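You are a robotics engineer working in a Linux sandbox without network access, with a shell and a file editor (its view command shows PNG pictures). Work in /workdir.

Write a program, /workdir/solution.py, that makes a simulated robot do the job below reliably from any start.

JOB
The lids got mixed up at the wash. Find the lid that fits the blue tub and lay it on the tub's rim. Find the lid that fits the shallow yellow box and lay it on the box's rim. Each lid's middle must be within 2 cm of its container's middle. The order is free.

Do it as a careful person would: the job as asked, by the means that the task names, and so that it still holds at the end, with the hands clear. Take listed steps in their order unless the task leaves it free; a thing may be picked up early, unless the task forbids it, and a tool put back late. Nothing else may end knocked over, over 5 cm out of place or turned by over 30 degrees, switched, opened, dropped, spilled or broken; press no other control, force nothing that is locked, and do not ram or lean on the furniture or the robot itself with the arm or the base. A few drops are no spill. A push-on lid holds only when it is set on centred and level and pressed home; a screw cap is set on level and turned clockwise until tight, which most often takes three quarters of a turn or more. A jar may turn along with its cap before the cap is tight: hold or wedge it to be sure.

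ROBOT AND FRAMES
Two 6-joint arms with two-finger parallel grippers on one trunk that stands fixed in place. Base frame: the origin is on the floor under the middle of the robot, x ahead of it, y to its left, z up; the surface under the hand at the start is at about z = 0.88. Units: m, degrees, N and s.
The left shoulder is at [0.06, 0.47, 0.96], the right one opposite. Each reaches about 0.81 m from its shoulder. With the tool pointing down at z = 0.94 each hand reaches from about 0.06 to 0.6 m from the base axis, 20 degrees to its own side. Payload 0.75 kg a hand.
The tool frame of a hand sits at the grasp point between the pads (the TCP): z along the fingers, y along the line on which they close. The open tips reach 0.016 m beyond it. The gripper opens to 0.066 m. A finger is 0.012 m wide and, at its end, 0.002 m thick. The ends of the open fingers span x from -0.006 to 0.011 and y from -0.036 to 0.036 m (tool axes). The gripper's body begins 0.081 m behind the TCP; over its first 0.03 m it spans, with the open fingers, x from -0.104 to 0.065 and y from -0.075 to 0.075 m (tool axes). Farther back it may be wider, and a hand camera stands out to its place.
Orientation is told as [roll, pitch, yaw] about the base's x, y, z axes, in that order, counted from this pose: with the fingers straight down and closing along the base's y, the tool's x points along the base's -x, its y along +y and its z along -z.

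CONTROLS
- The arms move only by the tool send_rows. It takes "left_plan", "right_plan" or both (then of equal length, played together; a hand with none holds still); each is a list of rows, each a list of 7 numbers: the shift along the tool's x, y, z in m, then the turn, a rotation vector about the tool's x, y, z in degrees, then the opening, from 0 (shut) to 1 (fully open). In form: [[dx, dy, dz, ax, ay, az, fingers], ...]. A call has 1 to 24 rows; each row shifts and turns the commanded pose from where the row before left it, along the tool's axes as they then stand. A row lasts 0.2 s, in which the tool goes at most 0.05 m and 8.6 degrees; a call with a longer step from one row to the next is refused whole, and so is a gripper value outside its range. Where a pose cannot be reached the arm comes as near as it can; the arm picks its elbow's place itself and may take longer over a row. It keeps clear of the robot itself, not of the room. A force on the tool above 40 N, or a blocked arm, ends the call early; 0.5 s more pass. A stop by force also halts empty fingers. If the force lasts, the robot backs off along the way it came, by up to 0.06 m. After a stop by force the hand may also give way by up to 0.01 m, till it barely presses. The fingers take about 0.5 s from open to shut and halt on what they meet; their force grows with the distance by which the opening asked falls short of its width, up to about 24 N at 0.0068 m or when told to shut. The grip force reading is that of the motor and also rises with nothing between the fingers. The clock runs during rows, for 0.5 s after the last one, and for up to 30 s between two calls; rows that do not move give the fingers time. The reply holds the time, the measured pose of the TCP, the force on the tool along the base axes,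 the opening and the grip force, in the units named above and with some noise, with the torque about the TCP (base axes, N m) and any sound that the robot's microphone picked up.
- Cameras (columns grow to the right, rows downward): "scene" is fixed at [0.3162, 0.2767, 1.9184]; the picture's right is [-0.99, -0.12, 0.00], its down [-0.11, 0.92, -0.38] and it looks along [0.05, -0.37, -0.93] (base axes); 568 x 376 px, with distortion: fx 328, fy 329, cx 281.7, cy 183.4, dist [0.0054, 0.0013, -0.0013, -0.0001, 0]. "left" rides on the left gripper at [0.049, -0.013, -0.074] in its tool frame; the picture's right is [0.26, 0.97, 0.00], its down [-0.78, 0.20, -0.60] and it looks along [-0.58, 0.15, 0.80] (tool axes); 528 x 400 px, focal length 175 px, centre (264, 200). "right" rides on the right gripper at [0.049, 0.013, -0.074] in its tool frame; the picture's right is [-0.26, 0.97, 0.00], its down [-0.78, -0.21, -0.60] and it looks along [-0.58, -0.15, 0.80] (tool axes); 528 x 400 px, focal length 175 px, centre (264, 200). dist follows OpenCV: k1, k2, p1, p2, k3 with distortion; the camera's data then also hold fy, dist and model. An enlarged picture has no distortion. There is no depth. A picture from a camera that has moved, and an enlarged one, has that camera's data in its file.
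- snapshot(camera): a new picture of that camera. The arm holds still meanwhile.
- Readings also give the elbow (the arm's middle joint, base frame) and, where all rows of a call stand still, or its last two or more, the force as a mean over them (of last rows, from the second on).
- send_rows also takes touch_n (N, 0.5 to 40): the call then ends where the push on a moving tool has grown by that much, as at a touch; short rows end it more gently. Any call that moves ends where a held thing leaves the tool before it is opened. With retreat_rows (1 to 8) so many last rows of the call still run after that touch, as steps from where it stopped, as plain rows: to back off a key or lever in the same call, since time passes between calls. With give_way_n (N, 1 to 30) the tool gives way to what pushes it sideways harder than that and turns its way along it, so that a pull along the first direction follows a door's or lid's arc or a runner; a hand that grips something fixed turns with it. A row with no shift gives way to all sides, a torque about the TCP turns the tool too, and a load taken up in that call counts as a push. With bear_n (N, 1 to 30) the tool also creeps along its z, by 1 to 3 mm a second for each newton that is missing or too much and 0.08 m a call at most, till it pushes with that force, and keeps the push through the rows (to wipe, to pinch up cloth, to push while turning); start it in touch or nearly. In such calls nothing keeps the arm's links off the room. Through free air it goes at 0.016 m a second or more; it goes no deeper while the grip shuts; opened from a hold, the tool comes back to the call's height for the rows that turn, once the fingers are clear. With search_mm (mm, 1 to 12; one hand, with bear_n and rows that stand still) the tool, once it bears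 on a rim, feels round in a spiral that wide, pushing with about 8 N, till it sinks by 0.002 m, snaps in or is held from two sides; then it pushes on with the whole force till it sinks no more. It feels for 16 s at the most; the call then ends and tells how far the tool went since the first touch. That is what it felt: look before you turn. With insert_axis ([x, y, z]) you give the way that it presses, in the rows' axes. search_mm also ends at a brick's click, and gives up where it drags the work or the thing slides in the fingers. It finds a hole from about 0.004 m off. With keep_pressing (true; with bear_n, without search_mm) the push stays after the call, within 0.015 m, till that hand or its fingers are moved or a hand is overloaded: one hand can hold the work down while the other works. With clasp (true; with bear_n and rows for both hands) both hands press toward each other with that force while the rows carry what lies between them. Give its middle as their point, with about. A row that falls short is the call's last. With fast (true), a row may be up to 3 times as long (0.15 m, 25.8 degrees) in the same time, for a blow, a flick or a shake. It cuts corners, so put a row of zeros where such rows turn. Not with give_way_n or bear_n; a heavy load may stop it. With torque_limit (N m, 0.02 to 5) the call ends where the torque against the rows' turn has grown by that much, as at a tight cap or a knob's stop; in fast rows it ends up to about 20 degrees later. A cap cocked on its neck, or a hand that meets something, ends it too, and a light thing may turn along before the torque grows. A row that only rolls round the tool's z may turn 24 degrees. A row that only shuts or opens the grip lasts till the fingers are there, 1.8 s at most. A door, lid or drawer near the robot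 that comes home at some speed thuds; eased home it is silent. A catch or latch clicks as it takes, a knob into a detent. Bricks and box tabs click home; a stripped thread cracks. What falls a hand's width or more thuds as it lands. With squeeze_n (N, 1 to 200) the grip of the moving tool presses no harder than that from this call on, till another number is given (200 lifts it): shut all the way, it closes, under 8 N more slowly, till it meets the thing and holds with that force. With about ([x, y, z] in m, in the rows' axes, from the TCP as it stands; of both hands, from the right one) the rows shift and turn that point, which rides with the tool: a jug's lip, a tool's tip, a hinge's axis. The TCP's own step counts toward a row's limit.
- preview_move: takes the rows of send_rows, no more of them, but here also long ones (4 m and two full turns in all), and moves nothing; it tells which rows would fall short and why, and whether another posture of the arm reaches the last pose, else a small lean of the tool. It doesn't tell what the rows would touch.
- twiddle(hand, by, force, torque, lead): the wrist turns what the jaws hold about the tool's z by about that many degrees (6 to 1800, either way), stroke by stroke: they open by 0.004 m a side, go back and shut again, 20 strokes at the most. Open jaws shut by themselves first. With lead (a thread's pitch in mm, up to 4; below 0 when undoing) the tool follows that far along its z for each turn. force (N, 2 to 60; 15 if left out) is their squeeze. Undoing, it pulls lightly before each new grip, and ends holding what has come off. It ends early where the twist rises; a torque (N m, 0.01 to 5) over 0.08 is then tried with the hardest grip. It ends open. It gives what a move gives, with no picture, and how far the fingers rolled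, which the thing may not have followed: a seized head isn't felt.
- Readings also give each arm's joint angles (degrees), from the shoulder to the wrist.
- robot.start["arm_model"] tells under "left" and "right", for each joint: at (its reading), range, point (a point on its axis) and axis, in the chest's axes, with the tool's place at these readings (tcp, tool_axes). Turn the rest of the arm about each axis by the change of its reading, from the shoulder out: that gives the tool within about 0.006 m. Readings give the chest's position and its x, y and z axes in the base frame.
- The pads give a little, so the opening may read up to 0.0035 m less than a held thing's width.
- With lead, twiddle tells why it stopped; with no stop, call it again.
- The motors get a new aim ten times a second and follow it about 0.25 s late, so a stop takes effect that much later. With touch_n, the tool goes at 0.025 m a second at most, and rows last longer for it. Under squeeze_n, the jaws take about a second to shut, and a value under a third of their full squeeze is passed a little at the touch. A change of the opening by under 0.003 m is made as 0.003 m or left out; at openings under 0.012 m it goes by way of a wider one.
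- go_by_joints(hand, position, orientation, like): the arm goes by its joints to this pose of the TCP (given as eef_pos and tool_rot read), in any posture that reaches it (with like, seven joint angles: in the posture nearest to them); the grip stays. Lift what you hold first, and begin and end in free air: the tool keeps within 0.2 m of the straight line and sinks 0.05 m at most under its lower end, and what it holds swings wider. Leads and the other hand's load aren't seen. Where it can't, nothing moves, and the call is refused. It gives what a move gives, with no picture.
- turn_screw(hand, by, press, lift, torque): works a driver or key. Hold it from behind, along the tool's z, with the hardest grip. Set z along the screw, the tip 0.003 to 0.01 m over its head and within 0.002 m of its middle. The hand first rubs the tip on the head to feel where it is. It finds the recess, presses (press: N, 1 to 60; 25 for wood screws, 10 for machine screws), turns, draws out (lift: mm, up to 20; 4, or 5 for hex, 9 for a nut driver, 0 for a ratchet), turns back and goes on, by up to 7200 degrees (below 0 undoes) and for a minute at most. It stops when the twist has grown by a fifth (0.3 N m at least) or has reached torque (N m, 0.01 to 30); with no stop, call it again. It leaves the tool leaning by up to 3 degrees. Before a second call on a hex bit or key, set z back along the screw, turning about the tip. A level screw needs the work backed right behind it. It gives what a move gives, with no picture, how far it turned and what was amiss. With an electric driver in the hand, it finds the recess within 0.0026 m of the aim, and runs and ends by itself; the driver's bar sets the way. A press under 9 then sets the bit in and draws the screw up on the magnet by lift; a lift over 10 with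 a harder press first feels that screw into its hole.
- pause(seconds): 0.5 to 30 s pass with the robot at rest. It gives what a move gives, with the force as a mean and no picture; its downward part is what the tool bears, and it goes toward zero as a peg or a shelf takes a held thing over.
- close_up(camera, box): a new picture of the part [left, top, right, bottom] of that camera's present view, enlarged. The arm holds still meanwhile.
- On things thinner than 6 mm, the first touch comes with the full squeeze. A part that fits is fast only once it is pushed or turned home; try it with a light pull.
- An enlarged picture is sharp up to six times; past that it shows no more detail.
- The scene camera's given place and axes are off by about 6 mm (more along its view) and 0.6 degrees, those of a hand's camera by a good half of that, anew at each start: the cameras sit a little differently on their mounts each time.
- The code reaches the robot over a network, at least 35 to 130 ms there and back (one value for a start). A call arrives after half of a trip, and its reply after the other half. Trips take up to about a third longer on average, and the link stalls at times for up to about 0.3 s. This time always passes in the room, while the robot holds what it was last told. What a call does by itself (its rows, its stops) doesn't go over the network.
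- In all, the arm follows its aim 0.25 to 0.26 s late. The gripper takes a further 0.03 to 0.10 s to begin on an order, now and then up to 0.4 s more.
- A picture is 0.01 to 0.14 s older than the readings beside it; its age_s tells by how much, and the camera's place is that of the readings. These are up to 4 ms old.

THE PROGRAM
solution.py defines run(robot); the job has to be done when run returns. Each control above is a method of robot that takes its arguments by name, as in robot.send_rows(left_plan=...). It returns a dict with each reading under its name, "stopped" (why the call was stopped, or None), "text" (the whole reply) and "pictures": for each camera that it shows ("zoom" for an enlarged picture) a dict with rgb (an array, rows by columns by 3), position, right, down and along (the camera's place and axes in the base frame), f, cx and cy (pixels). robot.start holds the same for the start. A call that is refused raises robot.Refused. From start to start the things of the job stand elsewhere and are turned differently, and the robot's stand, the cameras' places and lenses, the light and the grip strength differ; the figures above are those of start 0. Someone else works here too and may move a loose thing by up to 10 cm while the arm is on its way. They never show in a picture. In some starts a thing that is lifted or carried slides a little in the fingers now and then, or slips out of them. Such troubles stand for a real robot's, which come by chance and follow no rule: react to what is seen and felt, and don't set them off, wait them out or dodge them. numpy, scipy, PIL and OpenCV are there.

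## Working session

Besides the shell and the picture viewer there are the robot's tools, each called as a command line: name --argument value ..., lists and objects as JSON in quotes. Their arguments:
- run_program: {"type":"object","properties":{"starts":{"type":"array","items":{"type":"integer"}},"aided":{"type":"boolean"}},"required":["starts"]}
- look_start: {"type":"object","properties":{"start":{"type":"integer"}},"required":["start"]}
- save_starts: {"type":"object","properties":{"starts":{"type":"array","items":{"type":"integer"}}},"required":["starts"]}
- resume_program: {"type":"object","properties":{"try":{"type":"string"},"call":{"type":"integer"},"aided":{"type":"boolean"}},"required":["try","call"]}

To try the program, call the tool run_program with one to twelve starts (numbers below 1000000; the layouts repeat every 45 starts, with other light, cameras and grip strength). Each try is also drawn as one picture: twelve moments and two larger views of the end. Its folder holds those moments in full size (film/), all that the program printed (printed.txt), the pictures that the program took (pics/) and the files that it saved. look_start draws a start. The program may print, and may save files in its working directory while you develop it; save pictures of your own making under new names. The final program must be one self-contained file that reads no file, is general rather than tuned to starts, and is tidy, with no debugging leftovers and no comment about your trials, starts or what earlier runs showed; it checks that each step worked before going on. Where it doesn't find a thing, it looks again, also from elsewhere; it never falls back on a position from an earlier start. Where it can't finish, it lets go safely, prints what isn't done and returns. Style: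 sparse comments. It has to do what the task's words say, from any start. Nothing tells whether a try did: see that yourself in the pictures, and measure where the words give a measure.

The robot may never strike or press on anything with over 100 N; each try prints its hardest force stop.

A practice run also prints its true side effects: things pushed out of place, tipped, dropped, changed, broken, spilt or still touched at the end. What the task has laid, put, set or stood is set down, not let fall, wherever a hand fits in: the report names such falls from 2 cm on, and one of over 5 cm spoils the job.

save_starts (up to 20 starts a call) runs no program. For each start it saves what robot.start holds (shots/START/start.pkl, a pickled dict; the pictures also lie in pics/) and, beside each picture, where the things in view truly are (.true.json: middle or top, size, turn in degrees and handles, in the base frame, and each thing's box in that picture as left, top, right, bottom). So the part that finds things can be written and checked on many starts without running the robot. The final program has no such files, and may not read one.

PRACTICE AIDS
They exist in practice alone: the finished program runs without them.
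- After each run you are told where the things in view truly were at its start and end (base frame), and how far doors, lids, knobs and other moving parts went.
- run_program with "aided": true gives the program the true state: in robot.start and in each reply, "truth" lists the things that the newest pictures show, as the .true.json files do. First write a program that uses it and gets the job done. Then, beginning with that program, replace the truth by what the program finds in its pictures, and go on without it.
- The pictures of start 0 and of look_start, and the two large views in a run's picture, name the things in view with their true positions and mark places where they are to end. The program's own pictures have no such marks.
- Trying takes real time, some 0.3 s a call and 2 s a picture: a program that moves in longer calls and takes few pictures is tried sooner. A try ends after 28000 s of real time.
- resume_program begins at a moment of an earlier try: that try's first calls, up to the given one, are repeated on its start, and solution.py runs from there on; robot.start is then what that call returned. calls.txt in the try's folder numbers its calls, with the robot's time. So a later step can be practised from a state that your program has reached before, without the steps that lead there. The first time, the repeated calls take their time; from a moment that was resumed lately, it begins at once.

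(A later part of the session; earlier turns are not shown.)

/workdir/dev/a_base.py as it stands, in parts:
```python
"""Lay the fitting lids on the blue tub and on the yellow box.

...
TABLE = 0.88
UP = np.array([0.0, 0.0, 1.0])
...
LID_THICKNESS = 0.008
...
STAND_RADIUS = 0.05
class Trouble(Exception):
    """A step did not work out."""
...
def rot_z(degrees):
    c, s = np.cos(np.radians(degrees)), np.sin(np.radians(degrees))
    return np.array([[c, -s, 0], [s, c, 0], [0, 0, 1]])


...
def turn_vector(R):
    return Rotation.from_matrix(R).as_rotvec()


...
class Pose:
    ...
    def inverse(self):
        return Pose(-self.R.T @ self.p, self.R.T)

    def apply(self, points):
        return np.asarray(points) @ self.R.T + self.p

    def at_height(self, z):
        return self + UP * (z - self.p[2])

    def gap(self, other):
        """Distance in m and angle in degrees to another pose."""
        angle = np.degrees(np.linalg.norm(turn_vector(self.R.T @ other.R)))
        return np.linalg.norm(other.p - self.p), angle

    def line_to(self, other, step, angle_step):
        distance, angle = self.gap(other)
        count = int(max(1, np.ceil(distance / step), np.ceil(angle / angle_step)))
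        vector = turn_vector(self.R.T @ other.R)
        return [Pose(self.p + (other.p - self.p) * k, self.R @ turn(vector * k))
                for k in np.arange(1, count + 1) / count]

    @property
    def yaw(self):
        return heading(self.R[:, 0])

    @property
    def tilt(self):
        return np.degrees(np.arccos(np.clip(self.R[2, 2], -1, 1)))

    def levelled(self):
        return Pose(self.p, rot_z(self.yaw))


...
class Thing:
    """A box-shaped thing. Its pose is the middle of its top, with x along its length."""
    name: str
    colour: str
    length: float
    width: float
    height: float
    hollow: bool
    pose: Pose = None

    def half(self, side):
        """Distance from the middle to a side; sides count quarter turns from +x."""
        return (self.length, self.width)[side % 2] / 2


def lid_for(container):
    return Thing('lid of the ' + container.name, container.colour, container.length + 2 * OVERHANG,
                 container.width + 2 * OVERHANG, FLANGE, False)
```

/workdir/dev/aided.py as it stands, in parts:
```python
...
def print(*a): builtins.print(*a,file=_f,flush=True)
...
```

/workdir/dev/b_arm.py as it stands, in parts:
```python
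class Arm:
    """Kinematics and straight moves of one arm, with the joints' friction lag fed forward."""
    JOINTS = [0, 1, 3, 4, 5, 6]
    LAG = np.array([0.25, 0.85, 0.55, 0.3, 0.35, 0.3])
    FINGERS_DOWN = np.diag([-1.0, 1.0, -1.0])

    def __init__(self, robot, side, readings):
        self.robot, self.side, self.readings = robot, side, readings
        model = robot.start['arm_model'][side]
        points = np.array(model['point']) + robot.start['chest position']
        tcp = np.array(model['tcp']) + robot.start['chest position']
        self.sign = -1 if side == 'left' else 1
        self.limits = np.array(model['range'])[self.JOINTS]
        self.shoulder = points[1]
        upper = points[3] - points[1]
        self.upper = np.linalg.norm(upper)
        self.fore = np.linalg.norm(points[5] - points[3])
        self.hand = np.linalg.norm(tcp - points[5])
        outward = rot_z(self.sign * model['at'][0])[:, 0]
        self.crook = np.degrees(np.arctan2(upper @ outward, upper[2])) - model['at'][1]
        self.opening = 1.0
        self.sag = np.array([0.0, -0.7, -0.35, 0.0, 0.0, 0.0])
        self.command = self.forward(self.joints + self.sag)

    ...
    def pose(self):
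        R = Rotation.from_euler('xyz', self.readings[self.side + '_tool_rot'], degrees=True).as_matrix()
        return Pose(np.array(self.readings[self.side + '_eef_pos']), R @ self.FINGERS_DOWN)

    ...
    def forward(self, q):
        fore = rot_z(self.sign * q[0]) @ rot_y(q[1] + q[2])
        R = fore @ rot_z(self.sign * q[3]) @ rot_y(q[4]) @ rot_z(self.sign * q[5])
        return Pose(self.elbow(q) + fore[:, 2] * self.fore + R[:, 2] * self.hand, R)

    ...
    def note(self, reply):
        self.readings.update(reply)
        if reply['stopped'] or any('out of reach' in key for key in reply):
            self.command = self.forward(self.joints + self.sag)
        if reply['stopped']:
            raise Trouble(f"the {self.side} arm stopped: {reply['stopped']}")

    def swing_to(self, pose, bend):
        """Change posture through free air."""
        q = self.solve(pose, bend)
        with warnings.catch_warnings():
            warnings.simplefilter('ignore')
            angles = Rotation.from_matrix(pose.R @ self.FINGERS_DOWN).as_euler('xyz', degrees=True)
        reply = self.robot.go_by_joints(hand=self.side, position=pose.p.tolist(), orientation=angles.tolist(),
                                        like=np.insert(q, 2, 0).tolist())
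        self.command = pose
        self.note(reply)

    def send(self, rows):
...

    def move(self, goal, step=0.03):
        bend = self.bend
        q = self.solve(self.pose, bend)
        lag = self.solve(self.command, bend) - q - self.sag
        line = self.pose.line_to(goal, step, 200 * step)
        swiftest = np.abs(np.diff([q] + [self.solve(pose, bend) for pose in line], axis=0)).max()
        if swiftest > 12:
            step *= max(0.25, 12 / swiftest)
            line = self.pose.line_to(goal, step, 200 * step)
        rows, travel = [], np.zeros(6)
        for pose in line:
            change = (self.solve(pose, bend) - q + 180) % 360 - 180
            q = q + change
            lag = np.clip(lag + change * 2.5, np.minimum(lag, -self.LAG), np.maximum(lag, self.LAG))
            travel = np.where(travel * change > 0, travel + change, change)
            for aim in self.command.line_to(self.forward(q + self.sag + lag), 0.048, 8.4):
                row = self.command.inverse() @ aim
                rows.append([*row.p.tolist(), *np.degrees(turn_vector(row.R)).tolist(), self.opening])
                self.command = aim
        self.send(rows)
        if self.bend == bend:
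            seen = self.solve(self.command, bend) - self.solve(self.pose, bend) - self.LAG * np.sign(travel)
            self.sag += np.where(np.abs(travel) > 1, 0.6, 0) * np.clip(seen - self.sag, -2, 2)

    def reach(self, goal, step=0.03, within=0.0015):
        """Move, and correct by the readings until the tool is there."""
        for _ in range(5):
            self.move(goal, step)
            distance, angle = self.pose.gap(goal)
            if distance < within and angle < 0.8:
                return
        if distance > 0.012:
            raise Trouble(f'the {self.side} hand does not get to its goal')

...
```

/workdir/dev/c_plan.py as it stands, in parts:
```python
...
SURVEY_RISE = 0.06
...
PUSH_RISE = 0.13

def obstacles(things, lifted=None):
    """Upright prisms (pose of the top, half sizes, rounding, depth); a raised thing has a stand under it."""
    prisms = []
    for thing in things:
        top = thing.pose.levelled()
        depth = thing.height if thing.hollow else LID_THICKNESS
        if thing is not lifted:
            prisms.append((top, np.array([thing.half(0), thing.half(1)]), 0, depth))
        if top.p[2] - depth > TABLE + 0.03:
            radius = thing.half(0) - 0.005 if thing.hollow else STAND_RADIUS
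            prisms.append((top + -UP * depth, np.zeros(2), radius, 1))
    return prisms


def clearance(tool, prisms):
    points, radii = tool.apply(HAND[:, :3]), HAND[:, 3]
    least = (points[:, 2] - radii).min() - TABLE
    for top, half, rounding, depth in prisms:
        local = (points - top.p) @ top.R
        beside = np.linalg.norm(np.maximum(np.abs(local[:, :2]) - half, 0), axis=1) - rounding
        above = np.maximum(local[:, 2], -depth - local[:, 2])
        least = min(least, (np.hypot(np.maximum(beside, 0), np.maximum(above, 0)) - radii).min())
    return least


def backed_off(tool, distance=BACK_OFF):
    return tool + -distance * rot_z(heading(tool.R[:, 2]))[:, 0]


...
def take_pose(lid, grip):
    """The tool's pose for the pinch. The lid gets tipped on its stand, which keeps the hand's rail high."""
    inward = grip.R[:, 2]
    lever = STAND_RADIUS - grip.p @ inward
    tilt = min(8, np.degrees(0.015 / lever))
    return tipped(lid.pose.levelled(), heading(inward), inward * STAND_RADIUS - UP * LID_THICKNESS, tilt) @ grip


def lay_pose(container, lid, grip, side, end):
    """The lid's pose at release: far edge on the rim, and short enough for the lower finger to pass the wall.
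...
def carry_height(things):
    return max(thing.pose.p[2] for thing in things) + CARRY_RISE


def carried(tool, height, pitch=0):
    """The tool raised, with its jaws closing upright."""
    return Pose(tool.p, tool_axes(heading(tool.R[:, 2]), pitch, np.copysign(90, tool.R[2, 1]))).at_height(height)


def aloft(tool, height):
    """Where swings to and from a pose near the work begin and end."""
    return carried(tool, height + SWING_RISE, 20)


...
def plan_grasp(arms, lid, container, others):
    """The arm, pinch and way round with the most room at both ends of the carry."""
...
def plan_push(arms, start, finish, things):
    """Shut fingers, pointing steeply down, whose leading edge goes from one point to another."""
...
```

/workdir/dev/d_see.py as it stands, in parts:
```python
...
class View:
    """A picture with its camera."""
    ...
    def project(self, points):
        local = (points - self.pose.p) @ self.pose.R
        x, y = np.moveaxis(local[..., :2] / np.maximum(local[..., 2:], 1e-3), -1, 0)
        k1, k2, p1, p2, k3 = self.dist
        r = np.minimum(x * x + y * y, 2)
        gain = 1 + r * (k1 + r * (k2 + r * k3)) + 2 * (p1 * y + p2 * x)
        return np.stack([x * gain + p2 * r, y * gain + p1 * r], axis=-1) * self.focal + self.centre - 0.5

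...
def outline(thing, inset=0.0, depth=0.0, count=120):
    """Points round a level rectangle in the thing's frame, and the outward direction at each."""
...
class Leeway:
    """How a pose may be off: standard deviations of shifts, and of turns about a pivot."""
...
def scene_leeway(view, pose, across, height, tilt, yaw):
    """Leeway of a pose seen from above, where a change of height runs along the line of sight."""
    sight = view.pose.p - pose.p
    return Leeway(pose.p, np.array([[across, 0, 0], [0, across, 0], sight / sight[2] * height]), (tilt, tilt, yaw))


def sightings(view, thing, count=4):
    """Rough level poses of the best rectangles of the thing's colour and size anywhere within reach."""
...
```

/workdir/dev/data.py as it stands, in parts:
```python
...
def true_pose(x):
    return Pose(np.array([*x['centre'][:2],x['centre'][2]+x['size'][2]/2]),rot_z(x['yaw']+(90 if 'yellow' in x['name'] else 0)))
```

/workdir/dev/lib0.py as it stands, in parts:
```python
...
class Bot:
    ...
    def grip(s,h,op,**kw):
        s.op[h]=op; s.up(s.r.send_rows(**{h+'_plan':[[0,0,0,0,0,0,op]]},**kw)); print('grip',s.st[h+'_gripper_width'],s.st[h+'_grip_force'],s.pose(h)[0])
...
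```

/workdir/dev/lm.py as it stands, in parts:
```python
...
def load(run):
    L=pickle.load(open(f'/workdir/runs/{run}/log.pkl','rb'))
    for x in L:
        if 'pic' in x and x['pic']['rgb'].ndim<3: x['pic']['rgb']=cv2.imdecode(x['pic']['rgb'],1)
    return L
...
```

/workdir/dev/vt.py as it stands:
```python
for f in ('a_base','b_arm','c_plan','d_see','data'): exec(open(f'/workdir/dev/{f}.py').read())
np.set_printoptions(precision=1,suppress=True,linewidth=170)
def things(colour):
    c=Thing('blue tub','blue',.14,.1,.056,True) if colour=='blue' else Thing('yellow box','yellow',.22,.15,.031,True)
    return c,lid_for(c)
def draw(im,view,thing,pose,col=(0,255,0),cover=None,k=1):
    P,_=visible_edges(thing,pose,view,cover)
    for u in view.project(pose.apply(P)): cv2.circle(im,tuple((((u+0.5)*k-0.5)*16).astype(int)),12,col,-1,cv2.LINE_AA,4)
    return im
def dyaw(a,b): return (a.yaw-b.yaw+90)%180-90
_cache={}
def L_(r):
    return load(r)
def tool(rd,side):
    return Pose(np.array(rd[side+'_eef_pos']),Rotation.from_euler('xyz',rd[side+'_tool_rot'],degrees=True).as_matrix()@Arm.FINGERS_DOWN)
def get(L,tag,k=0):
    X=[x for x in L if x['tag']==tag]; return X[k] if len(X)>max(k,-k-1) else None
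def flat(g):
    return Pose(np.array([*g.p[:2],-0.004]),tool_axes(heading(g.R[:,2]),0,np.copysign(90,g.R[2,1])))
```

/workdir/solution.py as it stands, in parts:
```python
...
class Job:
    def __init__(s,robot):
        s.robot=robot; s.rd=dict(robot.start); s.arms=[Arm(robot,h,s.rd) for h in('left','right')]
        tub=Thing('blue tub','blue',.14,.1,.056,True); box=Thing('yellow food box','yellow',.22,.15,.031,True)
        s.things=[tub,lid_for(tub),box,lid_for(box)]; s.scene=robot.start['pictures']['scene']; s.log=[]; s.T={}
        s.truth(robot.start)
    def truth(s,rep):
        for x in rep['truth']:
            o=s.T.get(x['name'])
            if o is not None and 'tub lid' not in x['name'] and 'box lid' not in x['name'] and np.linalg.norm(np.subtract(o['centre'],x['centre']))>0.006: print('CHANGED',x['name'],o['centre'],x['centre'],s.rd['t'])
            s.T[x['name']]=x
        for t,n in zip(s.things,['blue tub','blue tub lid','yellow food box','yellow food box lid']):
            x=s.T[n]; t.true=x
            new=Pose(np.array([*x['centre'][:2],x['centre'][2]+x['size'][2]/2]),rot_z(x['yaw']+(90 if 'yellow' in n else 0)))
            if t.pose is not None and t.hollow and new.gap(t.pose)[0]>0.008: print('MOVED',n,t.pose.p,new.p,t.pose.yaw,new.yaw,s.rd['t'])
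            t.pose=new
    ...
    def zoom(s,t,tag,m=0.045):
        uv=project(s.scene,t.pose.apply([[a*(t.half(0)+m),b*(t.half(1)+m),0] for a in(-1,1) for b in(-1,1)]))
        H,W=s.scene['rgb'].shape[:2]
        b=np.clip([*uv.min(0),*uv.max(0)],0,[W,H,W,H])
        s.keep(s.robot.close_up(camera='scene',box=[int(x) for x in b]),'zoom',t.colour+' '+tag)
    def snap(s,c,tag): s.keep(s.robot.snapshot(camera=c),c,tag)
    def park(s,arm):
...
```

```bash
cd /workdir; cat > dev/t6.py <<'EOF'
exec(open('/workdir/dev/vt.py').read())
rng=np.random.default_rng(1); ims=[];ls=[]; R={}
for r in RUNS:
    L=load(r); cast=View(L[0]['pic']).cast
    for col in NAMES:
        c,l=things(col); x=get(L,col+' pot'); v=View(x['pic'],cast); T=true_pose(x['truth'][NAMES[col][0]])
        C=fit(v,c,T,scene_leeway(v,T,0.012,0.04,0.01,6)).pose; TC=T
        x=get(L,col+' lid'); v=View(x['pic'],cast); T=true_pose(x['truth'][NAMES[col][1]])
        B=fit(v,l,T,scene_leeway(v,T,0.012,0.04,0.01,6)).pose.p-T.p
        pl=get(L,col+' plan'); side=pl['arm']; grip=Pose(*pl['grip'])
        line=r[4:].ljust(8)+col[0]
        for tag in ('high','over40','over12','over0'):
            x=get(L,col+' '+tag)
            if x is None: continue
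            v=View(x['pic'],cast); tl=x['truth'][NAMES[col][1]]
            g=tool(x['rd'],side)@grip.inverse()+(C.p-TC.p)
            f=fit(v,l,g,scene_leeway(v,g,0.015,0.015,4,5))
            e=(f.pose.apply([0,0,-0.004])-C.p-(np.array(tl['centre'])-TC.p))*1000
            line+='| %3.0f %3.0f %3.0f y%4.1f t%2.0f/%2d s%.2f d%2.0f'%(*e,dyaw(f.pose,true_pose(tl))-dyaw(C,TC),f.pose.tilt,tl['tilt'],f.score,f.doubt*1000)
            ims.append(draw(x['pic']['rgb'].copy(),v,l,f.pose)); ls.append(r+tag)
        print(line, '%3.0f'%((B-(C.p-TC.p))[2]*1000))
pickle.dump((ims,ls),open('/workdir/tmp/ims.pkl','wb'))
EOF
python dev/t6.py
```

```text
start10 b|  -4  -1  -3 y 0.4 t 3/ 6 s0.77 d 6|  -3   1  -8 y-0.2 t14/12 s0.71 d 5|  -3   1 -10 y 0.5 t13/11 s0.71 d 5|  -2   2  -6 y 0.2 t12/ 8 s0.71 d 6  -6
start10 y|  -0  -1  -2 y-0.6 t 5/ 5 s0.71 d 5|   1  -1  -2 y-0.8 t 7/ 7 s0.73 d 6|  -0  -1  -2 y-0.6 t 8/ 7 s0.69 d 6  -5
start11 b|  -3  -2  20 y 0.5 t 4/ 3 s0.76 d 6|  -1   1   5 y-0.3 t12/12 s0.68 d 6|  -2   0   8 y-0.3 t13/12 s0.73 d 6|  -1  -2  22 y 0.2 t13/11 s0.71 d 6  14
start11 y|   0  -0  -5 y-0.4 t 1/ 3 s0.66 d 9|  -0   0  -2 y 0.1 t 4/ 3 s0.65 d 8|  -0  -0  -4 y-0.5 t 4/ 3 s0.74 d 7|   1   0  -4 y-0.6 t 3/ 3 s0.74 d 7  -6
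start12 b|   1   2  -5 y-0.9 t 5/ 5 s0.70 d 6|  -0   2  -6 y-0.3 t11/11 s0.69 d 6|   0   2  -6 y-0.4 t11/12 s0.71 d 6|   0   3  -7 y-0.3 t 9/ 9 s0.71 d 6  -2
start12 y|   1  -1  -2 y 0.7 t 5/ 4 s0.61 d 8|  -0  -1  -1 y 0.6 t 6/ 5 s0.71 d 6|   0  -1  -3 y 0.7 t 6/ 5 s0.70 d 6|   0  -0  -3 y 0.4 t 4/ 2 s0.74 d 6  -5
start14 b|   1   4  -4 y 0.1 t 3/ 2 s0.67 d 9|  -0   2  -1 y-0.3 t11/11 s0.74 d 6|   0   1  -0 y 0.2 t11/11 s0.77 d 5|  -0   1  -1 y-0.1 t 9/10 s0.77 d 6  -4
start14 y|   3   2  -6 y-0.4 t 1/ 2 s0.51 d10|   1  -0  -0 y 0.3 t 4/ 3 s0.51 d 8   0
start19 b|  -1  -2   0 y 0.1 t 4/ 3 s0.75 d 6|   0  -0  -4 y 0.2 t15/13 s0.62 d 6|   0   0  -5 y 0.2 t13/13 s0.65 d 5|   1   1  -6 y 0.2 t12/12 s0.67 d 6  -0
start19 y|  -1  -1   1 y 0.0 t 3/ 3 s0.72 d 7|  -0  -0   1 y 0.2 t 6/ 5 s0.71 d 6|   0  -0   1 y-0.4 t 5/ 4 s0.70 d 6|  -0  -1  -0 y-0.2 t 5/ 4 s0.71 d 6  -7
start2  b|  -0   2  -5 y-0.0 t 3/ 3 s0.76 d 5|   0   7 -18 y 0.4 t14/14 s0.70 d 7|  -0   8 -21 y-0.6 t15/14 s0.67 d 7|   0   8 -21 y-0.4 t13/12 s0.70 d 7  -9
start2  y|   2   0  -3 y 0.2 t 2/ 0 s0.74 d 6|   2   1  -5 y 0.1 t 4/ 3 s0.74 d 5|   0   0  -0 y 0.1 t 5/ 3 s0.71 d 5|  -0  -0   0 y-0.1 t 5/ 3 s0.72 d 5  -4
start3  b|   3  -1  -6 y-0.1 t10/10 s0.72 d 5|   4  -2 -11 y-0.5 t 7/ 8 s0.62 d 7|   2  -0  -8 y-0.9 t 7/ 7 s0.67 d 7|   3  -1  -8 y-0.7 t 7/ 7 s0.66 d 7 -13
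start3  y|   2  -1  -3 y 0.2 t 2/ 2 s0.59 d 7|   2  -1  -3 y-0.6 t 5/ 5 s0.47 d 7|   2  -1  -4 y-0.7 t 5/ 5 s0.53 d 7|   2  -2  -4 y-0.4 t 3/ 3 s0.52 d 7  -8
start4  b|  -1  -1  18 y 0.2 t 1/ 3 s0.76 d 6|  -2   0  18 y 0.2 t12/12 s0.72 d 5|  -2   0  17 y 0.8 t12/11 s0.70 d 5|  -2   0  17 y 0.3 t10/10 s0.71 d 5  21
start4  y|   1  -2  -3 y-0.1 t 3/ 3 s0.70 d 7|   1  -2  -4 y 0.1 t 3/ 3 s0.76 d 7|   2  -3  -9 y 0.3 t 2/ 2 s0.71 d 7|   1  -3  -7 y 0.4 t 2/ 1 s0.75 d 7  -4
start0  b|  -1   3   1 y 0.3 t 2/ 3 s0.72 d 4|   0  -2 -10 y 0.6 t10/11 s0.74 d 6|   0  -2 -11 y-0.3 t11/11 s0.74 d 6|   0  -2 -11 y-0.3 t10/10 s0.76 d 6  -3
start0  y|  64 261 109 y89.3 t 2/ 0 s0.26 d18|  67 234  42 y88.5 t22/ 0 s0.38 d11  -1
start13 b|  -1  -3  10 y 0.2 t 1/ 4 s0.73 d 6|  -0  -1   4 y 0.6 t 9/10 s0.78 d 7|  -1  -1   4 y 0.1 t 8/ 9 s0.78 d 7|  -0  -1   5 y-0.1 t 7/ 8 s0.78 d 8   7
start13 y|   1  -2  -3 y 0.4 t 2/ 1 s0.74 d 6|   1  -1  -3 y 0.4 t 3/ 3 s0.72 d 5|   2  -2  -6 y-0.5 t 4/ 3 s0.69 d 5|   1  -2  -5 y-0.2 t 3/ 2 s0.72 d 5  -8
start15 b|  -1   0  -3 y-0.5 t 1/ 2 s0.69 d 4|   1   1  -8 y-0.0 t10/11 s0.67 d 4|   1   2  -8 y-0.1 t11/11 s0.68 d 4|   2   1  -9 y-0.3 t 9/10 s0.68 d 4  -5
start15 y|   1  -0  -4 y 0.0 t 1/ 1 s0.71 d 4|   0  -1  -1 y 0.0 t 3/ 3 s0.76 d 4|   0  -0  -1 y 0.1 t 4/ 3 s0.71 d 4|   1  -1  -2 y 0.2 t 3/ 3 s0.74 d 4  -6
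start16 b|   0   0  -2 y 0.6 t 1/ 1 s0.78 d 6|  -1   0  -1 y 0.1 t12/10 s0.74 d 5|  -0   0  -1 y 0.6 t12/11 s0.73 d 5|  -0   0  -0 y-0.2 t12/10 s0.73 d 5  -8
start16 y|   1   0  -2 y 0.1 t 4/ 5 s0.74 d 8|   1  -1  -2 y-0.5 t 2/ 2 s0.77 d 6|   1  -1  -4 y-0.1 t 1/ 2 s0.75 d 7|   1  -1  -3 y-0.1 t 1/ 2 s0.77 d 7  -5
start17 b|  -3  -2  -4 y 0.9 t 2/ 1 s0.75 d 5|  -2  -6 -18 y 1.0 t 9/ 9 s0.71 d 6|  -3  -4 -11 y 0.5 t 9/ 9 s0.68 d 6|  -2  -5 -17 y 0.8 t 9/ 9 s0.70 d 6 -11
start17 y|   1  -7 -10 y 0.4 t 3/ 3 s0.66 d 5|   1  -2  -3 y 0.4 t 5/ 6 s0.60 d 6|   0  -3  -4 y-0.1 t 5/ 5 s0.58 d 6|   1  -7 -11 y-0.3 t 4/ 4 s0.61 d 6 -19
start18 b|   1   1  -6 y-0.6 t 3/ 4 s0.73 d 7|   2   0  -8 y-0.2 t10/10 s0.75 d 5|   2  -1 -11 y-0.7 t10/10 s0.74 d 6|   1  -0 -11 y 0.3 t 7/ 7 s0.75 d 6  -9
start18 y|   3  -2  -5 y-0.3 t 3/ 3 s0.70 d 7|   2  -1  -3 y-0.0 t 4/ 3 s0.64 d 7|   4  -2  -6 y 0.4 t 4/ 4 s0.57 d 8|   3  -3  -8 y-0.2 t 3/ 2 s0.59 d 8  -5
start48 b|  -0   5 -12 y-0.2 t 8/ 9 s0.71 d 6|   1   5 -17 y-0.3 t 6/ 6 s0.77 d 7|   1   5 -19 y-0.1 t 7/ 5 s0.77 d 7|   1   4 -16 y 0.1 t 6/ 5 s0.77 d 7  -7
start48 y|  -1  -0   1 y 0.7 t 3/ 2 s0.71 d 5|  -0   0   0 y 0.0 t 6/ 5 s0.72 d 5|  -1   0   1 y 0.3 t 6/ 5 s0.72 d 5|  -1   0   0 y 0.2 t 5/ 4 s0.73 d 5  -3
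start5  b|   0  -3  -4 y 0.7 t 6/ 6 s0.68 d 7|   3  -3 -18 y 0.9 t 9/ 9 s0.67 d 8|   3  -3 -18 y-0.0 t 9/10 s0.68 d 8|   2  -2 -15 y-0.2 t 7/ 7 s0.69 d 9  -5
start5  y|   2  -3  -4 y-0.4 t 2/ 2 s0.72 d 7|   2  -3  -5 y 0.2 t 1/ 2 s0.62 d 7|  -0   1   5 y 0.2 t 3/ 2 s0.61 d 8|   2  -3  -8 y-0.2 t 1/ 1 s0.62 d 8  -5
start6  b|  -1   3  -2 y-0.1 t 4/ 4 s0.71 d 8|  -1   2  -0 y-0.5 t 9/ 7 s0.72 d 7|   2   1  -9 y-0.6 t 7/ 7 s0.72 d 7|   1  -0  -9 y-0.5 t 6/ 6 s0.68 d 8 -11
start6  y|   4   0 -11 y-0.1 t 1/ 3 s0.71 d 7|   3  -1  -8 y-0.9 t 3/ 4 s0.67 d 6|   3  -1  -9 y-0.4 t 3/ 3 s0.67 d 6|   4  -1 -10 y-0.7 t 2/ 2 s0.69 d 6  -6
start7  b|   2  -1   1 y-0.8 t 4/ 3 s0.63 d 7|   4   1 -11 y-0.5 t12/12 s0.63 d 7|   2   1 -10 y-0.3 t12/12 s0.61 d 7|   2   1 -10 y-0.1 t11/11 s0.62 d 8  -7
start7  y|   2  -1  -1 y 0.4 t 4/ 4 s0.69 d 5|  -0  -0   2 y 0.6 t 4/ 5 s0.65 d 4|  -0   0  -0 y 0.7 t 5/ 5 s0.60 d 4|  -1  -0   2 y 0.7 t 4/ 3 s0.61 d 4  -8
start8  b|   2  -0  -8 y 0.1 t 1/ 3 s0.72 d 6|   1  -0  -9 y-0.5 t12/11 s0.65 d 5|  -0   0  -5 y 0.3 t13/11 s0.66 d 4|   0   0  -4 y 0.1 t12/10 s0.67 d 4 -11
start8  y|   0   1   2 y-0.5 t 3/ 3 s0.75 d 6|   0   0   1 y-0.1 t 5/ 4 s0.69 d 6|  -0   0   2 y-0.3 t 5/ 4 s0.74 d 5|  -0   0   0 y-0.2 t 4/ 2 s0.75 d 6  -3
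start9  b|  -3  -1   0 y-0.3 t 2/ 2 s0.78 d 6|  -1  -1   0 y-0.4 t12/11 s0.74 d 5|  -1  -0  -0 y-0.5 t12/11 s0.72 d 6|  -1  -1   2 y 0.5 t12/10 s0.73 d 5  -4
start9  y|  -1  -0  -2 y-0.1 t 1/ 2 s0.76 d 6|  -0  -1  -2 y-0.4 t 4/ 3 s0.73 d 5|  -0  -0  -2 y 0.2 t 4/ 4 s0.72 d 6|  -0  -1  -3 y 0.1 t 3/ 2 s0.76 d 6  -5
```

```bash
cd /workdir; python - <<'EOF'
s=open('dev/a_base.py').read()
s=s.replace('''    pose: Pose = None

    def half(self, side):
        """Distance from the middle to a side; sides count quarter turns from +x."""
        return (self.length, self.width)[side % 2] / 2
''','''    pose: Pose = None
    stand: Pose = None

    def half(self, side):
        """Distance from the middle to a side; sides count quarter turns from +x."""
        return (self.length, self.width)[side % 2] / 2

    @property
    def depth(self):
        return self.height if self.hollow else LID_THICKNESS

    @property
    def raised(self):
        return self.pose.p[2] - self.depth > TABLE + 0.045
''')
open('dev/a_base.py','w').write(s)

s=open('dev/b_arm.py').read()
s=s.replace('''    """Kinematics and straight moves of one arm, with the joints' friction lag fed forward."""
''','''    """Kinematics and straight moves of one arm, with the joints' friction lag fed forward.

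    pose is the tool as read from the motors, tool is where the cameras place it, and error lies between them.
    """
''')
s=s.replace('''        self.opening = 1.0
        self.sag''','''        self.opening = 1.0
        self.error = Pose(np.zeros(3), np.eye(3))
        self.sag''')
s=s.replace('''    @property
    def joints(self):''','''    @property
    def tool(self):
        return self.pose @ self.error

    @tool.setter
    def tool(self, seen):
        self.error = self.pose.inverse() @ seen

    @property
    def joints(self):''')
s=s.replace('''        self.command = pose
        self.note(reply)
''','''        self.command, self.error = pose, Pose(np.zeros(3), np.eye(3))
        self.note(reply)

    def park(self):
        self.swing_to(self.forward(self.PARKED), 1)
''')
s=s.replace('''    FINGERS_DOWN =''','''    PARKED = np.array([-35.0, -45.0, 105.0, 0.0, 70.0, 0.0])
    FINGERS_DOWN =''')
s=s.replace('''    def move(self, goal, step=0.03):
        bend = self.bend
''','''    def move(self, goal, step=0.03):
        goal, bend = goal @ self.error.inverse(), self.bend
''')
s=s.replace("distance, angle = self.pose.gap(goal)\n            if distance < within","distance, angle = self.tool.gap(goal)\n            if distance < within")
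open('dev/b_arm.py','w').write(s)

s=open('dev/c_plan.py').read()
old=s[s.index('def obstacles'):s.index('def clearance')]
new='''def obstacles(things, lifted=None):
    """The things and their stands as upright prisms: (pose of the top, half sizes, rounding, depth)."""
    prisms = []
    for thing in things:
        if thing is not lifted:
            prisms.append((thing.pose.levelled(), np.array([thing.half(0), thing.half(1)]), 0, thing.depth))
        if thing.stand:
            prisms.append((thing.stand, np.zeros(2), thing.half(0) - 0.005 if thing.hollow else STAND_RADIUS, 1))
    return prisms


'''
s=s.replace(old,new)
open('dev/c_plan.py','w').write(s)
EOF
cat > dev/e_job.py <<'EOF'
SEEN = 0.3
CENTRED = 0.007
TOLERANCE = 0.018


class Scene:
    """The fixed camera."""

    def __init__(self, robot):
        self.robot = robot
        self.shift = np.zeros(3)
        self.whole = None

    def view(self, picture, cast=None):
        return View({**picture, 'position': picture['position'] + self.shift}, cast)

    def overview(self):
        self.whole = self.view(self.robot.snapshot(camera='scene')['pictures']['scene'])
        return self.whole

    def zoom(self, thing, pose):
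        pixels = self.whole.project(pose.apply(outline(thing, -0.05, count=2)[0]))
        box = np.clip([pixels.min(axis=0), pixels.max(axis=0)], 0, self.whole.size).astype(int)
        if np.min(box[1] - box[0]) < 25:
            return self.overview()
        return self.view(self.robot.close_up(camera='scene', box=box.ravel().tolist())['pictures']['zoom'], self.whole.cast)

    def locate(self, thing, guess, across, height, tilt, yaw, pivot=None):
        view = self.zoom(thing, guess)
        return fit(view, thing, guess, scene_leeway(view, pivot or guess, across, height, tilt, yaw))


class Job:
    def __init__(self, robot):
        self.robot = robot
        readings = dict(robot.start)
        self.arms = [Arm(robot, side, readings) for side in ('left', 'right')]
        self.scene = Scene(robot)
        containers = [Thing('blue tub', 'blue', 0.14, 0.1, 0.056, True),
                      Thing('yellow box', 'yellow', 0.22, 0.15, 0.031, True)]
        self.pairs = [(container, lid_for(container)) for container in containers]

    @property
    def things(self):
        return [thing for pair in self.pairs for thing in pair if thing.pose]

    def search(self, pair):
        rows = []
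        for spot in sightings(self.scene.overview(), pair[0], 3):
            view = self.scene.zoom(pair[0], spot)
            rows.append([fit(view, thing, spot, scene_leeway(view, spot, 0.012, 0.04, 0.01, 6)) for thing in pair])
        choices = [(a[0], b[1]) for a, b in itertools.permutations(rows, 2)]
        best = max(choices, key=lambda fits: fits[0].score + fits[1].score, default=None)
        if not best or min(best[0].score, best[1].score) < SEEN:
            raise Trouble(f'the {pair[0].name} and its lid are not both in sight')
        for thing, result in zip(pair, best):
            thing.pose = result.pose
        container = pair[0]
        if not container.raised:
            miss = TABLE + container.height - container.pose.p[2]
            if not self.scene.shift.any():
                self.scene.shift = UP * 0.6 * miss
                for thing in self.things:
                    thing.pose += self.scene.shift
                miss *= 0.4
            sight = self.scene.whole.pose.p - container.pose.p
            container.pose += sight / sight[2] * miss
        for thing in pair:
            thing.stand = thing.pose.levelled() + -UP * thing.depth if thing.raised else None

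    def survey(self, arm, thing, shift, degrees):
        """Place the tool relative to a thing by the hand's camera."""
        view = View(self.robot.snapshot(camera=arm.side)['pictures'][arm.side])
        guess = arm.pose @ arm.tool.inverse() @ thing.pose
        result = fit(view, thing, guess, Leeway(arm.pose.apply([0, 0, -0.17]), np.eye(3) * shift, (degrees,) * 3))
        if result.score < 0.2:
            return False
        arm.tool = thing.pose @ result.pose.inverse() @ arm.pose
        return True

    def take(self, grasp, lid, height):
        arm, take = grasp.arm, take_pose(lid, grasp.grip)
        ready = backed_off(take)
        arm.swing_to(aloft(ready, height), grasp.bend)
        if not self.survey(arm, lid, 0.016, 3):
            raise Trouble(f'the {lid.name} is not where it was')
        arm.reach(ready + UP * SURVEY_RISE)
        self.survey(arm, lid, 0.005, 1.5)
        arm.reach(ready)
        arm.reach(take, 0.01)
        arm.set_jaws(0.25, 4)
        arm.set_jaws(0)
        if arm.width < 0.005:
            raise Trouble(f'the pinch missed the {lid.name}')
        arm.move(take + UP * 0.02, 0.01)
        arm.move(carried(take, height))

    def check_hold(self, arm, lid, grip, height):
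        """Place the pinch by the scene camera, and return the grip as the lid now lies in it."""
        if arm.width < 0.002:
            raise Trouble(f'the {lid.name} has slipped out')
        expected = arm.tool @ grip.inverse()
        result = self.scene.locate(lid, expected, 0.012, height, 3, 6, pivot=arm.tool)
        if result.score < SEEN:
            return grip
        arm.tool = Pose(result.pose.apply(grip.p), arm.tool.R)
        return Pose(grip.p, rot_z(-(expected.inverse() @ result.pose).yaw) @ grip.R)

    def lay(self, grasp, container, lid, height):
        arm, grip = grasp.arm, grasp.grip

        def give():
            return lay_pose(container, lid, grip, grasp.side, grasp.end) @ grip

        arm.move(carried(give(), height))
        grip = self.check_hold(arm, lid, grip, 0.015)
        if not self.survey(arm, container, 0.01, 2.5):
            raise Trouble(f'the {container.name} is not where it was')
        for rise in (0.04, 0.015):
            arm.reach(give() + UP * rise, rise / 2)
            grip = self.check_hold(arm, lid, grip, 0.001)
        arm.reach(give(), 0.008)
        lid.pose = (arm.tool @ grip.inverse()).levelled().at_height(container.pose.p[2] + LID_THICKNESS)
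        arm.set_jaws(0.55 if (arm.tool @ grip.inverse()).tilt < 5 else 1, 5)
        arm.move(backed_off(arm.tool), 0.01)
        arm.move(carried(arm.tool, height))

    def check_lid(self, container, lid):
        """Measure the laid lid, and return its offset in the container's frame."""
        guess = lid.pose.levelled().at_height(container.pose.p[2] + LID_THICKNESS - 0.002)
        result = self.scene.locate(lid, guess, 0.012, 0.002, 2, 6)
        if result.score < 0.2:
            raise Trouble(f'the {lid.name} is not seen on the rim')
        lid.pose = result.pose
        return container.pose.inverse().apply(lid.pose.p)[:2]

    def push(self, arms, container, lid, side):
        outward = container.pose.R @ rot_z(90 * side)[:, 0]

        def way_left():
            return (lid.pose.p - container.pose.p) @ outward

        edge = lid.pose.at_height(container.pose.p[2] + 0.002).p + outward * lid.half(side)
        push = plan_push(arms, edge + outward * 0.025, edge - outward * way_left(), self.things)
        if not push:
            raise Trouble(f'no hand can push the {lid.name}')
        arm = push.arm
        if arm is not arms[0]:
            arms[0].park()
        arm.swing_to(push.start + UP * PUSH_RISE, push.bend)
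        if not self.survey(arm, lid, 0.016, 3):
            raise Trouble(f'the hand does not see the {lid.name}')
        arm.set_jaws(0)
        arm.move(push.start + UP * 0.05)
        self.survey(arm, lid, 0.005, 1.5)
        arm.reach(push.start, 0.015)
        goal = push.finish
        for _ in range(3):
            arm.move(goal, 0.005)
            lid.pose += -outward * way_left() / 2
            self.check_lid(container, lid)
            if way_left() < 0.0025:
                break
            goal = arm.tool + -outward * (way_left() + 0.001)
        arm.move(push.start, 0.015)
        arm.move(push.start + UP * PUSH_RISE)
        arm.park()
        arm.set_jaws(1)

    def cover(self, container, lid):
        others = [thing for thing in self.things if thing is not container and thing is not lid]
        grasp = plan_grasp(self.arms, lid, container, others)
        height = carry_height(self.things)
        self.take(grasp, lid, height)
        self.lay(grasp, container, lid, height)
        arms = sorted(self.arms, key=lambda arm: arm is not grasp.arm)
        grasp.arm.set_jaws(1)
        for _ in range(3):
            offset = self.check_lid(container, lid)
            if np.abs(offset).max() < CENTRED:
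                break
            self.push(arms, container, lid, int(np.argmax([*offset, *-offset])))


def run(robot):
    job = Job(robot)
    for arm in job.arms:
        arm.park()
    for pair in job.pairs:
        job.search(pair)
    for pair in job.pairs:
        job.cover(*pair)
EOF
cat > dev/z_log.py <<'EOF'


# ---- development logging (not part of the final program) ----
import pickle, builtins, traceback, sys
_f = open('log.txt', 'w')
def plog(*a): builtins.print(*a, file=_f, flush=True)
np.set_printoptions(precision=1, suppress=True, linewidth=160)
LOG = []; TRUTH = {}; STATE = {}
TN = {'blue tub': 'blue tub', 'lid of the blue tub': 'blue tub lid', 'yellow box': 'yellow food box', 'lid of the yellow box': 'yellow food box lid'}
def _stack(n=2):
    return '/'.join(f.name for f in traceback.extract_stack()[:-n] if f.name in dir(Job) and not f.name.startswith('_'))
def _tp(n):
    x = TRUTH.get(TN[n])
    return x and Pose(np.array([*x['centre'][:2], x['centre'][2] + x['size'][2] / 2]), rot_z(x['yaw'] + (90 if 'yellow' in n else 0)))
def _rel(col):
    c, l = [_tp(n) for n in TN if col in n]
    if not c or not l: return ''
    d = c.inverse() @ l; x = TRUTH[[v for v in TN.values() if col in v][1]]
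    return 'true rel %s yaw %.0f tilt %s c %s' % ((d.p * 1000).round(), (d.yaw + 90) % 180 - 90, x.get('tilt'), (c.p * 1000).round())
class Spy:
    def __init__(s, robot): s._r = robot; s.start = robot.start; s.Refused = robot.Refused; s._see(robot.start)
    def _see(s, rep):
        for x in rep.get('truth') or []:
            o = TRUTH.get(x['name'])
            if o is not None and 'pen' not in x['name'] and 'tub lid' not in x['name'] and 'box lid' not in x['name'] and np.linalg.norm(np.subtract(o['centre'], x['centre'])) > 0.006: plog('CHANGED', x['name'], o['centre'], x['centre'], STATE.get('t'))
            TRUTH[x['name']] = x
        STATE.update({k: v for k, v in rep.items() if k == 't' or k.startswith(('left_', 'right_'))})
    def __getattr__(s, n):
        def call(**k):
            try: rep = getattr(s._r, n)(**k)
            except s._r.Refused as e:
                plog('REFUSED', n, _stack(), str(e)[:300]); raise
            s._see(rep)
            if rep.get('stopped') or any('out of reach' in key for key in rep): plog('NOTE', _stack(), rep.get('stopped'), [(a, str(b)[:80]) for a, b in rep.items() if 'reach' in a], STATE.get('t'))
            for key, v in rep.items():
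                if 'sound' in key or 'hear' in key: plog('SOUND', _stack(), v)
            if n in ('snapshot', 'close_up'):
                pic = dict(list(rep['pictures'].values())[0]); pic['rgb'] = cv2.imencode('.png', pic['rgb'])[1]
                LOG.append(dict(tag=_stack(), pic=pic, truth=dict(TRUTH), rd=dict(STATE), fits=[]))
            return rep
        return call
_fit = fit
def fit(view, thing, guess, leeway, cover=None):
    r = _fit(view, thing, guess, leeway, cover); T = _tp(thing.name)
    LOG[-1]['fits'].append(dict(name=thing.name, guess=(guess.p, guess.R), pose=(r.pose.p, r.pose.R), score=r.score, doubt=r.doubt, leeway=(leeway.pivot, leeway.shifts, leeway.degrees), cam=view.pose.p, cast=view.cast, believed=thing.pose and (thing.pose.p, thing.pose.R)))
    plog('  #%d %s %s s%.2f u%.2f d%.0f  moved %s %.1f' % (len(LOG) - 1, _stack(1), thing.name[:3] + thing.colour[0], r.score, r.support, r.doubt * 1000, (r.pose.p - guess.p) * 1000, guess.gap(r.pose)[1]),
         '' if T is None else 'err %s' % ((r.pose.p - T.p) * 1000).round(), _rel(thing.colour) if 'lay' in _stack(1) or 'check_lid' in _stack(1) else '')
    return r
_jaws = Arm.set_jaws
def set_jaws(self, opening, rows=1):
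    _jaws(self, opening, rows)
    if opening == 0: plog('  shut', _stack(), self.side, 'w', self.width, 'E', self.error.p * 1000, '%.1f' % np.degrees(np.linalg.norm(turn_vector(self.error.R))), 't', STATE['t'])
Arm.set_jaws = set_jaws
_run = run
def run(robot):
    try: _run(Spy(robot))
    except BaseException:
        plog(traceback.format_exc()); raise
    finally:
        plog('END', STATE.get('t'), _rel('blue'), '|', _rel('yellow'))
        pickle.dump(LOG, open('log.pkl', 'wb'))
EOF
cat > dev/build.sh <<'EOF'
#!/bin/bash
cd /workdir/dev
cat a_base.py b_arm.py c_plan.py d_see.py e_job.py > ../tmp/final.py
if [ "$1" = final ]; then cp ../tmp/final.py ../solution.py; else cat ../tmp/final.py z_log.py > ../solution.py; fi
cd /workdir/tmp && python -c "import ast;ast.parse(open('/workdir/solution.py').read())" && wc -l /workdir/solution.py
EOF
chmod +x dev/build.sh; dev/build.sh
```

```text
968 /workdir/solution.py
```

run_program --starts '[0,10]' --aided true

```text
start 0: the program crashed; ended at 112 s after 92 calls; force stops 0; side effects: yellow box lid on the floor; yellow box lid was dropped, not set down; picture: runs/012_start0/film.png
truly, at the start (base frame, m): blue tub lid middle [0.42, 0.27, 1.009], turned -180.0 degrees; blue tub middle [0.395, 0.11, 0.908], turned -160.0 degrees; yellow food box lid middle [0.48, -0.4, 1.009], turned 90.0 degrees; yellow food box middle [0.56, -0.17, 1.006], turned 180.0 degrees; sugar pot middle [0.42, 0.27, 0.942], turned 90.0 degrees; mixing bowl middle [0.56, -0.17, 0.935], turned 90.0 degrees; measuring cup middle [0.48, -0.4, 0.943], turned 90.0 degrees; calculator equals key middle [0.62, 0.137, 0.899], slid to -0.0 (shut 0.0, open 0.002); calculator divide key middle [0.625, 0.16, 0.899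], slid to -0.0 (shut 0.0, open 0.002); calculator zero key middle [0.63, 0.184, 0.899], slid to -0.0 (shut 0.0, open 0.002); calculator plus key middle [0.643, 0.132, 0.899], slid to -0.0 (shut 0.0, open 0.002); mug middle [0.617, 0.266, 0.936], turned -85.0 degrees; calculator three key middle [0.648, 0.156, 0.899], slid to -0.0 (shut 0.0, open 0.002)
truly, at the end (base frame, m): blue tub lid middle [0.4, 0.114, 0.936], turned -160.0 degrees; blue tub middle [0.399, 0.111, 0.908], turned -160.0 degrees; yellow food box lid middle [0.183, -0.187, 0.042], turned -61.0 degrees; yellow food box middle [0.597, -0.165, 1.006], turned -167.0 degrees; measuring cup middle [0.48, -0.4, 0.943], turned 90.0 degrees; mixing bowl middle [0.558, -0.174, 0.935], turned 87.0 degrees; ballpoint pen middle [0.721, -0.089, 0.885], turned 148.0 degrees; sugar pot lid middle [0.453, -0.6, 0.915], turned 90.0 degrees; order book cover middle [0.745, -0.415, 0.889], turned to -0.0 degrees (shut 0.0, open 170.0); ballpoint pen middle [0.785, -0.304, 0.885], turned -178.0 degrees; ballpoint pen middle [0.775, -0.349, 0.885], turned -173.0 degrees; order book middle [0.745, -0.415, 0.884], turned 95.0 degrees
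truly, parts that move: calculator equals key slides from 0 (shut) to 2 (open) mm: -0 at the start, -0 to -0 on the way, -0 at the end; calculator divide key slides from 0 (shut) to 2 (open) mm: -0 at the start, -0 to -0 on the way, -0 at the end; calculator zero key slides from 0 (shut) to 2 (open) mm: -0 at the start, -0 to -0 on the way, -0 at the end; calculator plus key slides from 0 (shut) to 2 (open) mm: -0 at the start, -0 to -0 on the way, -0 at the end; calculator three key slides from 0 (shut) to 2 (open) mm: -0 at the start, -0 to -0 on the way, -0 at the end; calculator one key slides from 0 (shut) to 2 (open) mm: -0 at the start, -0 to -0 on the way, -0 at the end; calculator two key slides from 0 (shut) to 2 (open) mm: -0 at the start, -0 to -0 on the way, -0 at the end; calculator clear key slides from 0 (shut) to 2 (open) mm: -0 at the start, -0 to -0 on the way, -0 at the end
Traceback (most recent call last):
  File "solution.py", line 963, in run
    try: _run(Spy(robot))
         ~~~~^^^^^^^^^^^^
  File "solution.py", line 907, in run
    job.cover(*pair)
    ~~~~~~~~~^^^^^^^
  File "solution.py", line 894, in cover
    offset = self.check_lid(container, lid)
  File "solution.py", line 848, in check_lid
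    raise Trouble(f'the {lid.name} is not seen on the rim')
<run_path>.Trouble: the lid of the yellow box is not seen on the rim

start 10: the program ran to its end; ended at 145 s after 116 calls; force stops 0; side effects: none; picture: runs/012_start10/film.png
truly, at the start (base frame, m): blue tub lid middle [0.42, 0.32, 1.009], turned -180.0 degrees; blue tub middle [0.374, 0.083, 0.908], turned -131.0 degrees; yellow food box lid middle [0.48, -0.35, 1.009], turned 90.0 degrees; yellow food box middle [0.56, -0.12, 1.006], turned 180.0 degrees; sugar pot middle [0.42, 0.32, 0.942], turned 90.0 degrees; mixing bowl middle [0.56, -0.12, 0.935], turned 90.0 degrees; measuring cup middle [0.48, -0.35, 0.943], turned 90.0 degrees; calculator equals key middle [0.62, 0.187, 0.899], slid to -0.0 (shut 0.0, open 0.002); calculator divide key middle [0.625, 0.21, 0.899], slid to -0.0 (shut 0.0, open 0.002)
truly, at the end (base frame, m): blue tub lid middle [0.378, 0.079, 0.936], turned -133.0 degrees; blue tub middle [0.377, 0.08, 0.908], turned -132.0 degrees; yellow food box lid middle [0.562, -0.121, 1.022], turned -2.0 degrees; yellow food box middle [0.562, -0.12, 1.006], turned 180.0 degrees; sugar pot lid middle [0.367, -0.55, 0.915], turned 90.0 degrees; rice cooker lid catch middle [0.667, -0.748, 1.11], slid to -0.0 (shut 0.0, open 0.002); sugar pot middle [0.42, 0.32, 0.942], turned 90.0 degrees; measuring cup middle [0.48, -0.35, 0.943], turned 90.0 degrees
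truly, parts that move: calculator equals key slides from 0 (shut) to 2 (open) mm: -0 at the start, -0 to -0 on the way, -0 at the end; calculator divide key slides from 0 (shut) to 2 (open) mm: -0 at the start, -0 to -0 on the way, -0 at the end; calculator clear key slides from 0 (shut) to 2 (open) mm: -0 at the start, -0 to -0 on the way, -0 at the end; calculator zero key slides from 0 (shut) to 2 (open) mm: -0 at the start, -0 to -0 on the way, -0 at the end; calculator one key slides from 0 (shut) to 2 (open) mm: -0 at the start, -0 to -0 on the way, -0 at the end; calculator two key slides from 0 (shut) to 2 (open) mm: -0 at the start, -0 to -0 on the way, -0 at the end; calculator three key slides from 0 (shut) to 2 (open) mm: -0 at the start, -0 to -0 on the way, -0 at the end; calculator four key slides from 0 (shut) to 2 (open) mm: -0 at the start, -0 to -0 on the way, -0 at the end
```

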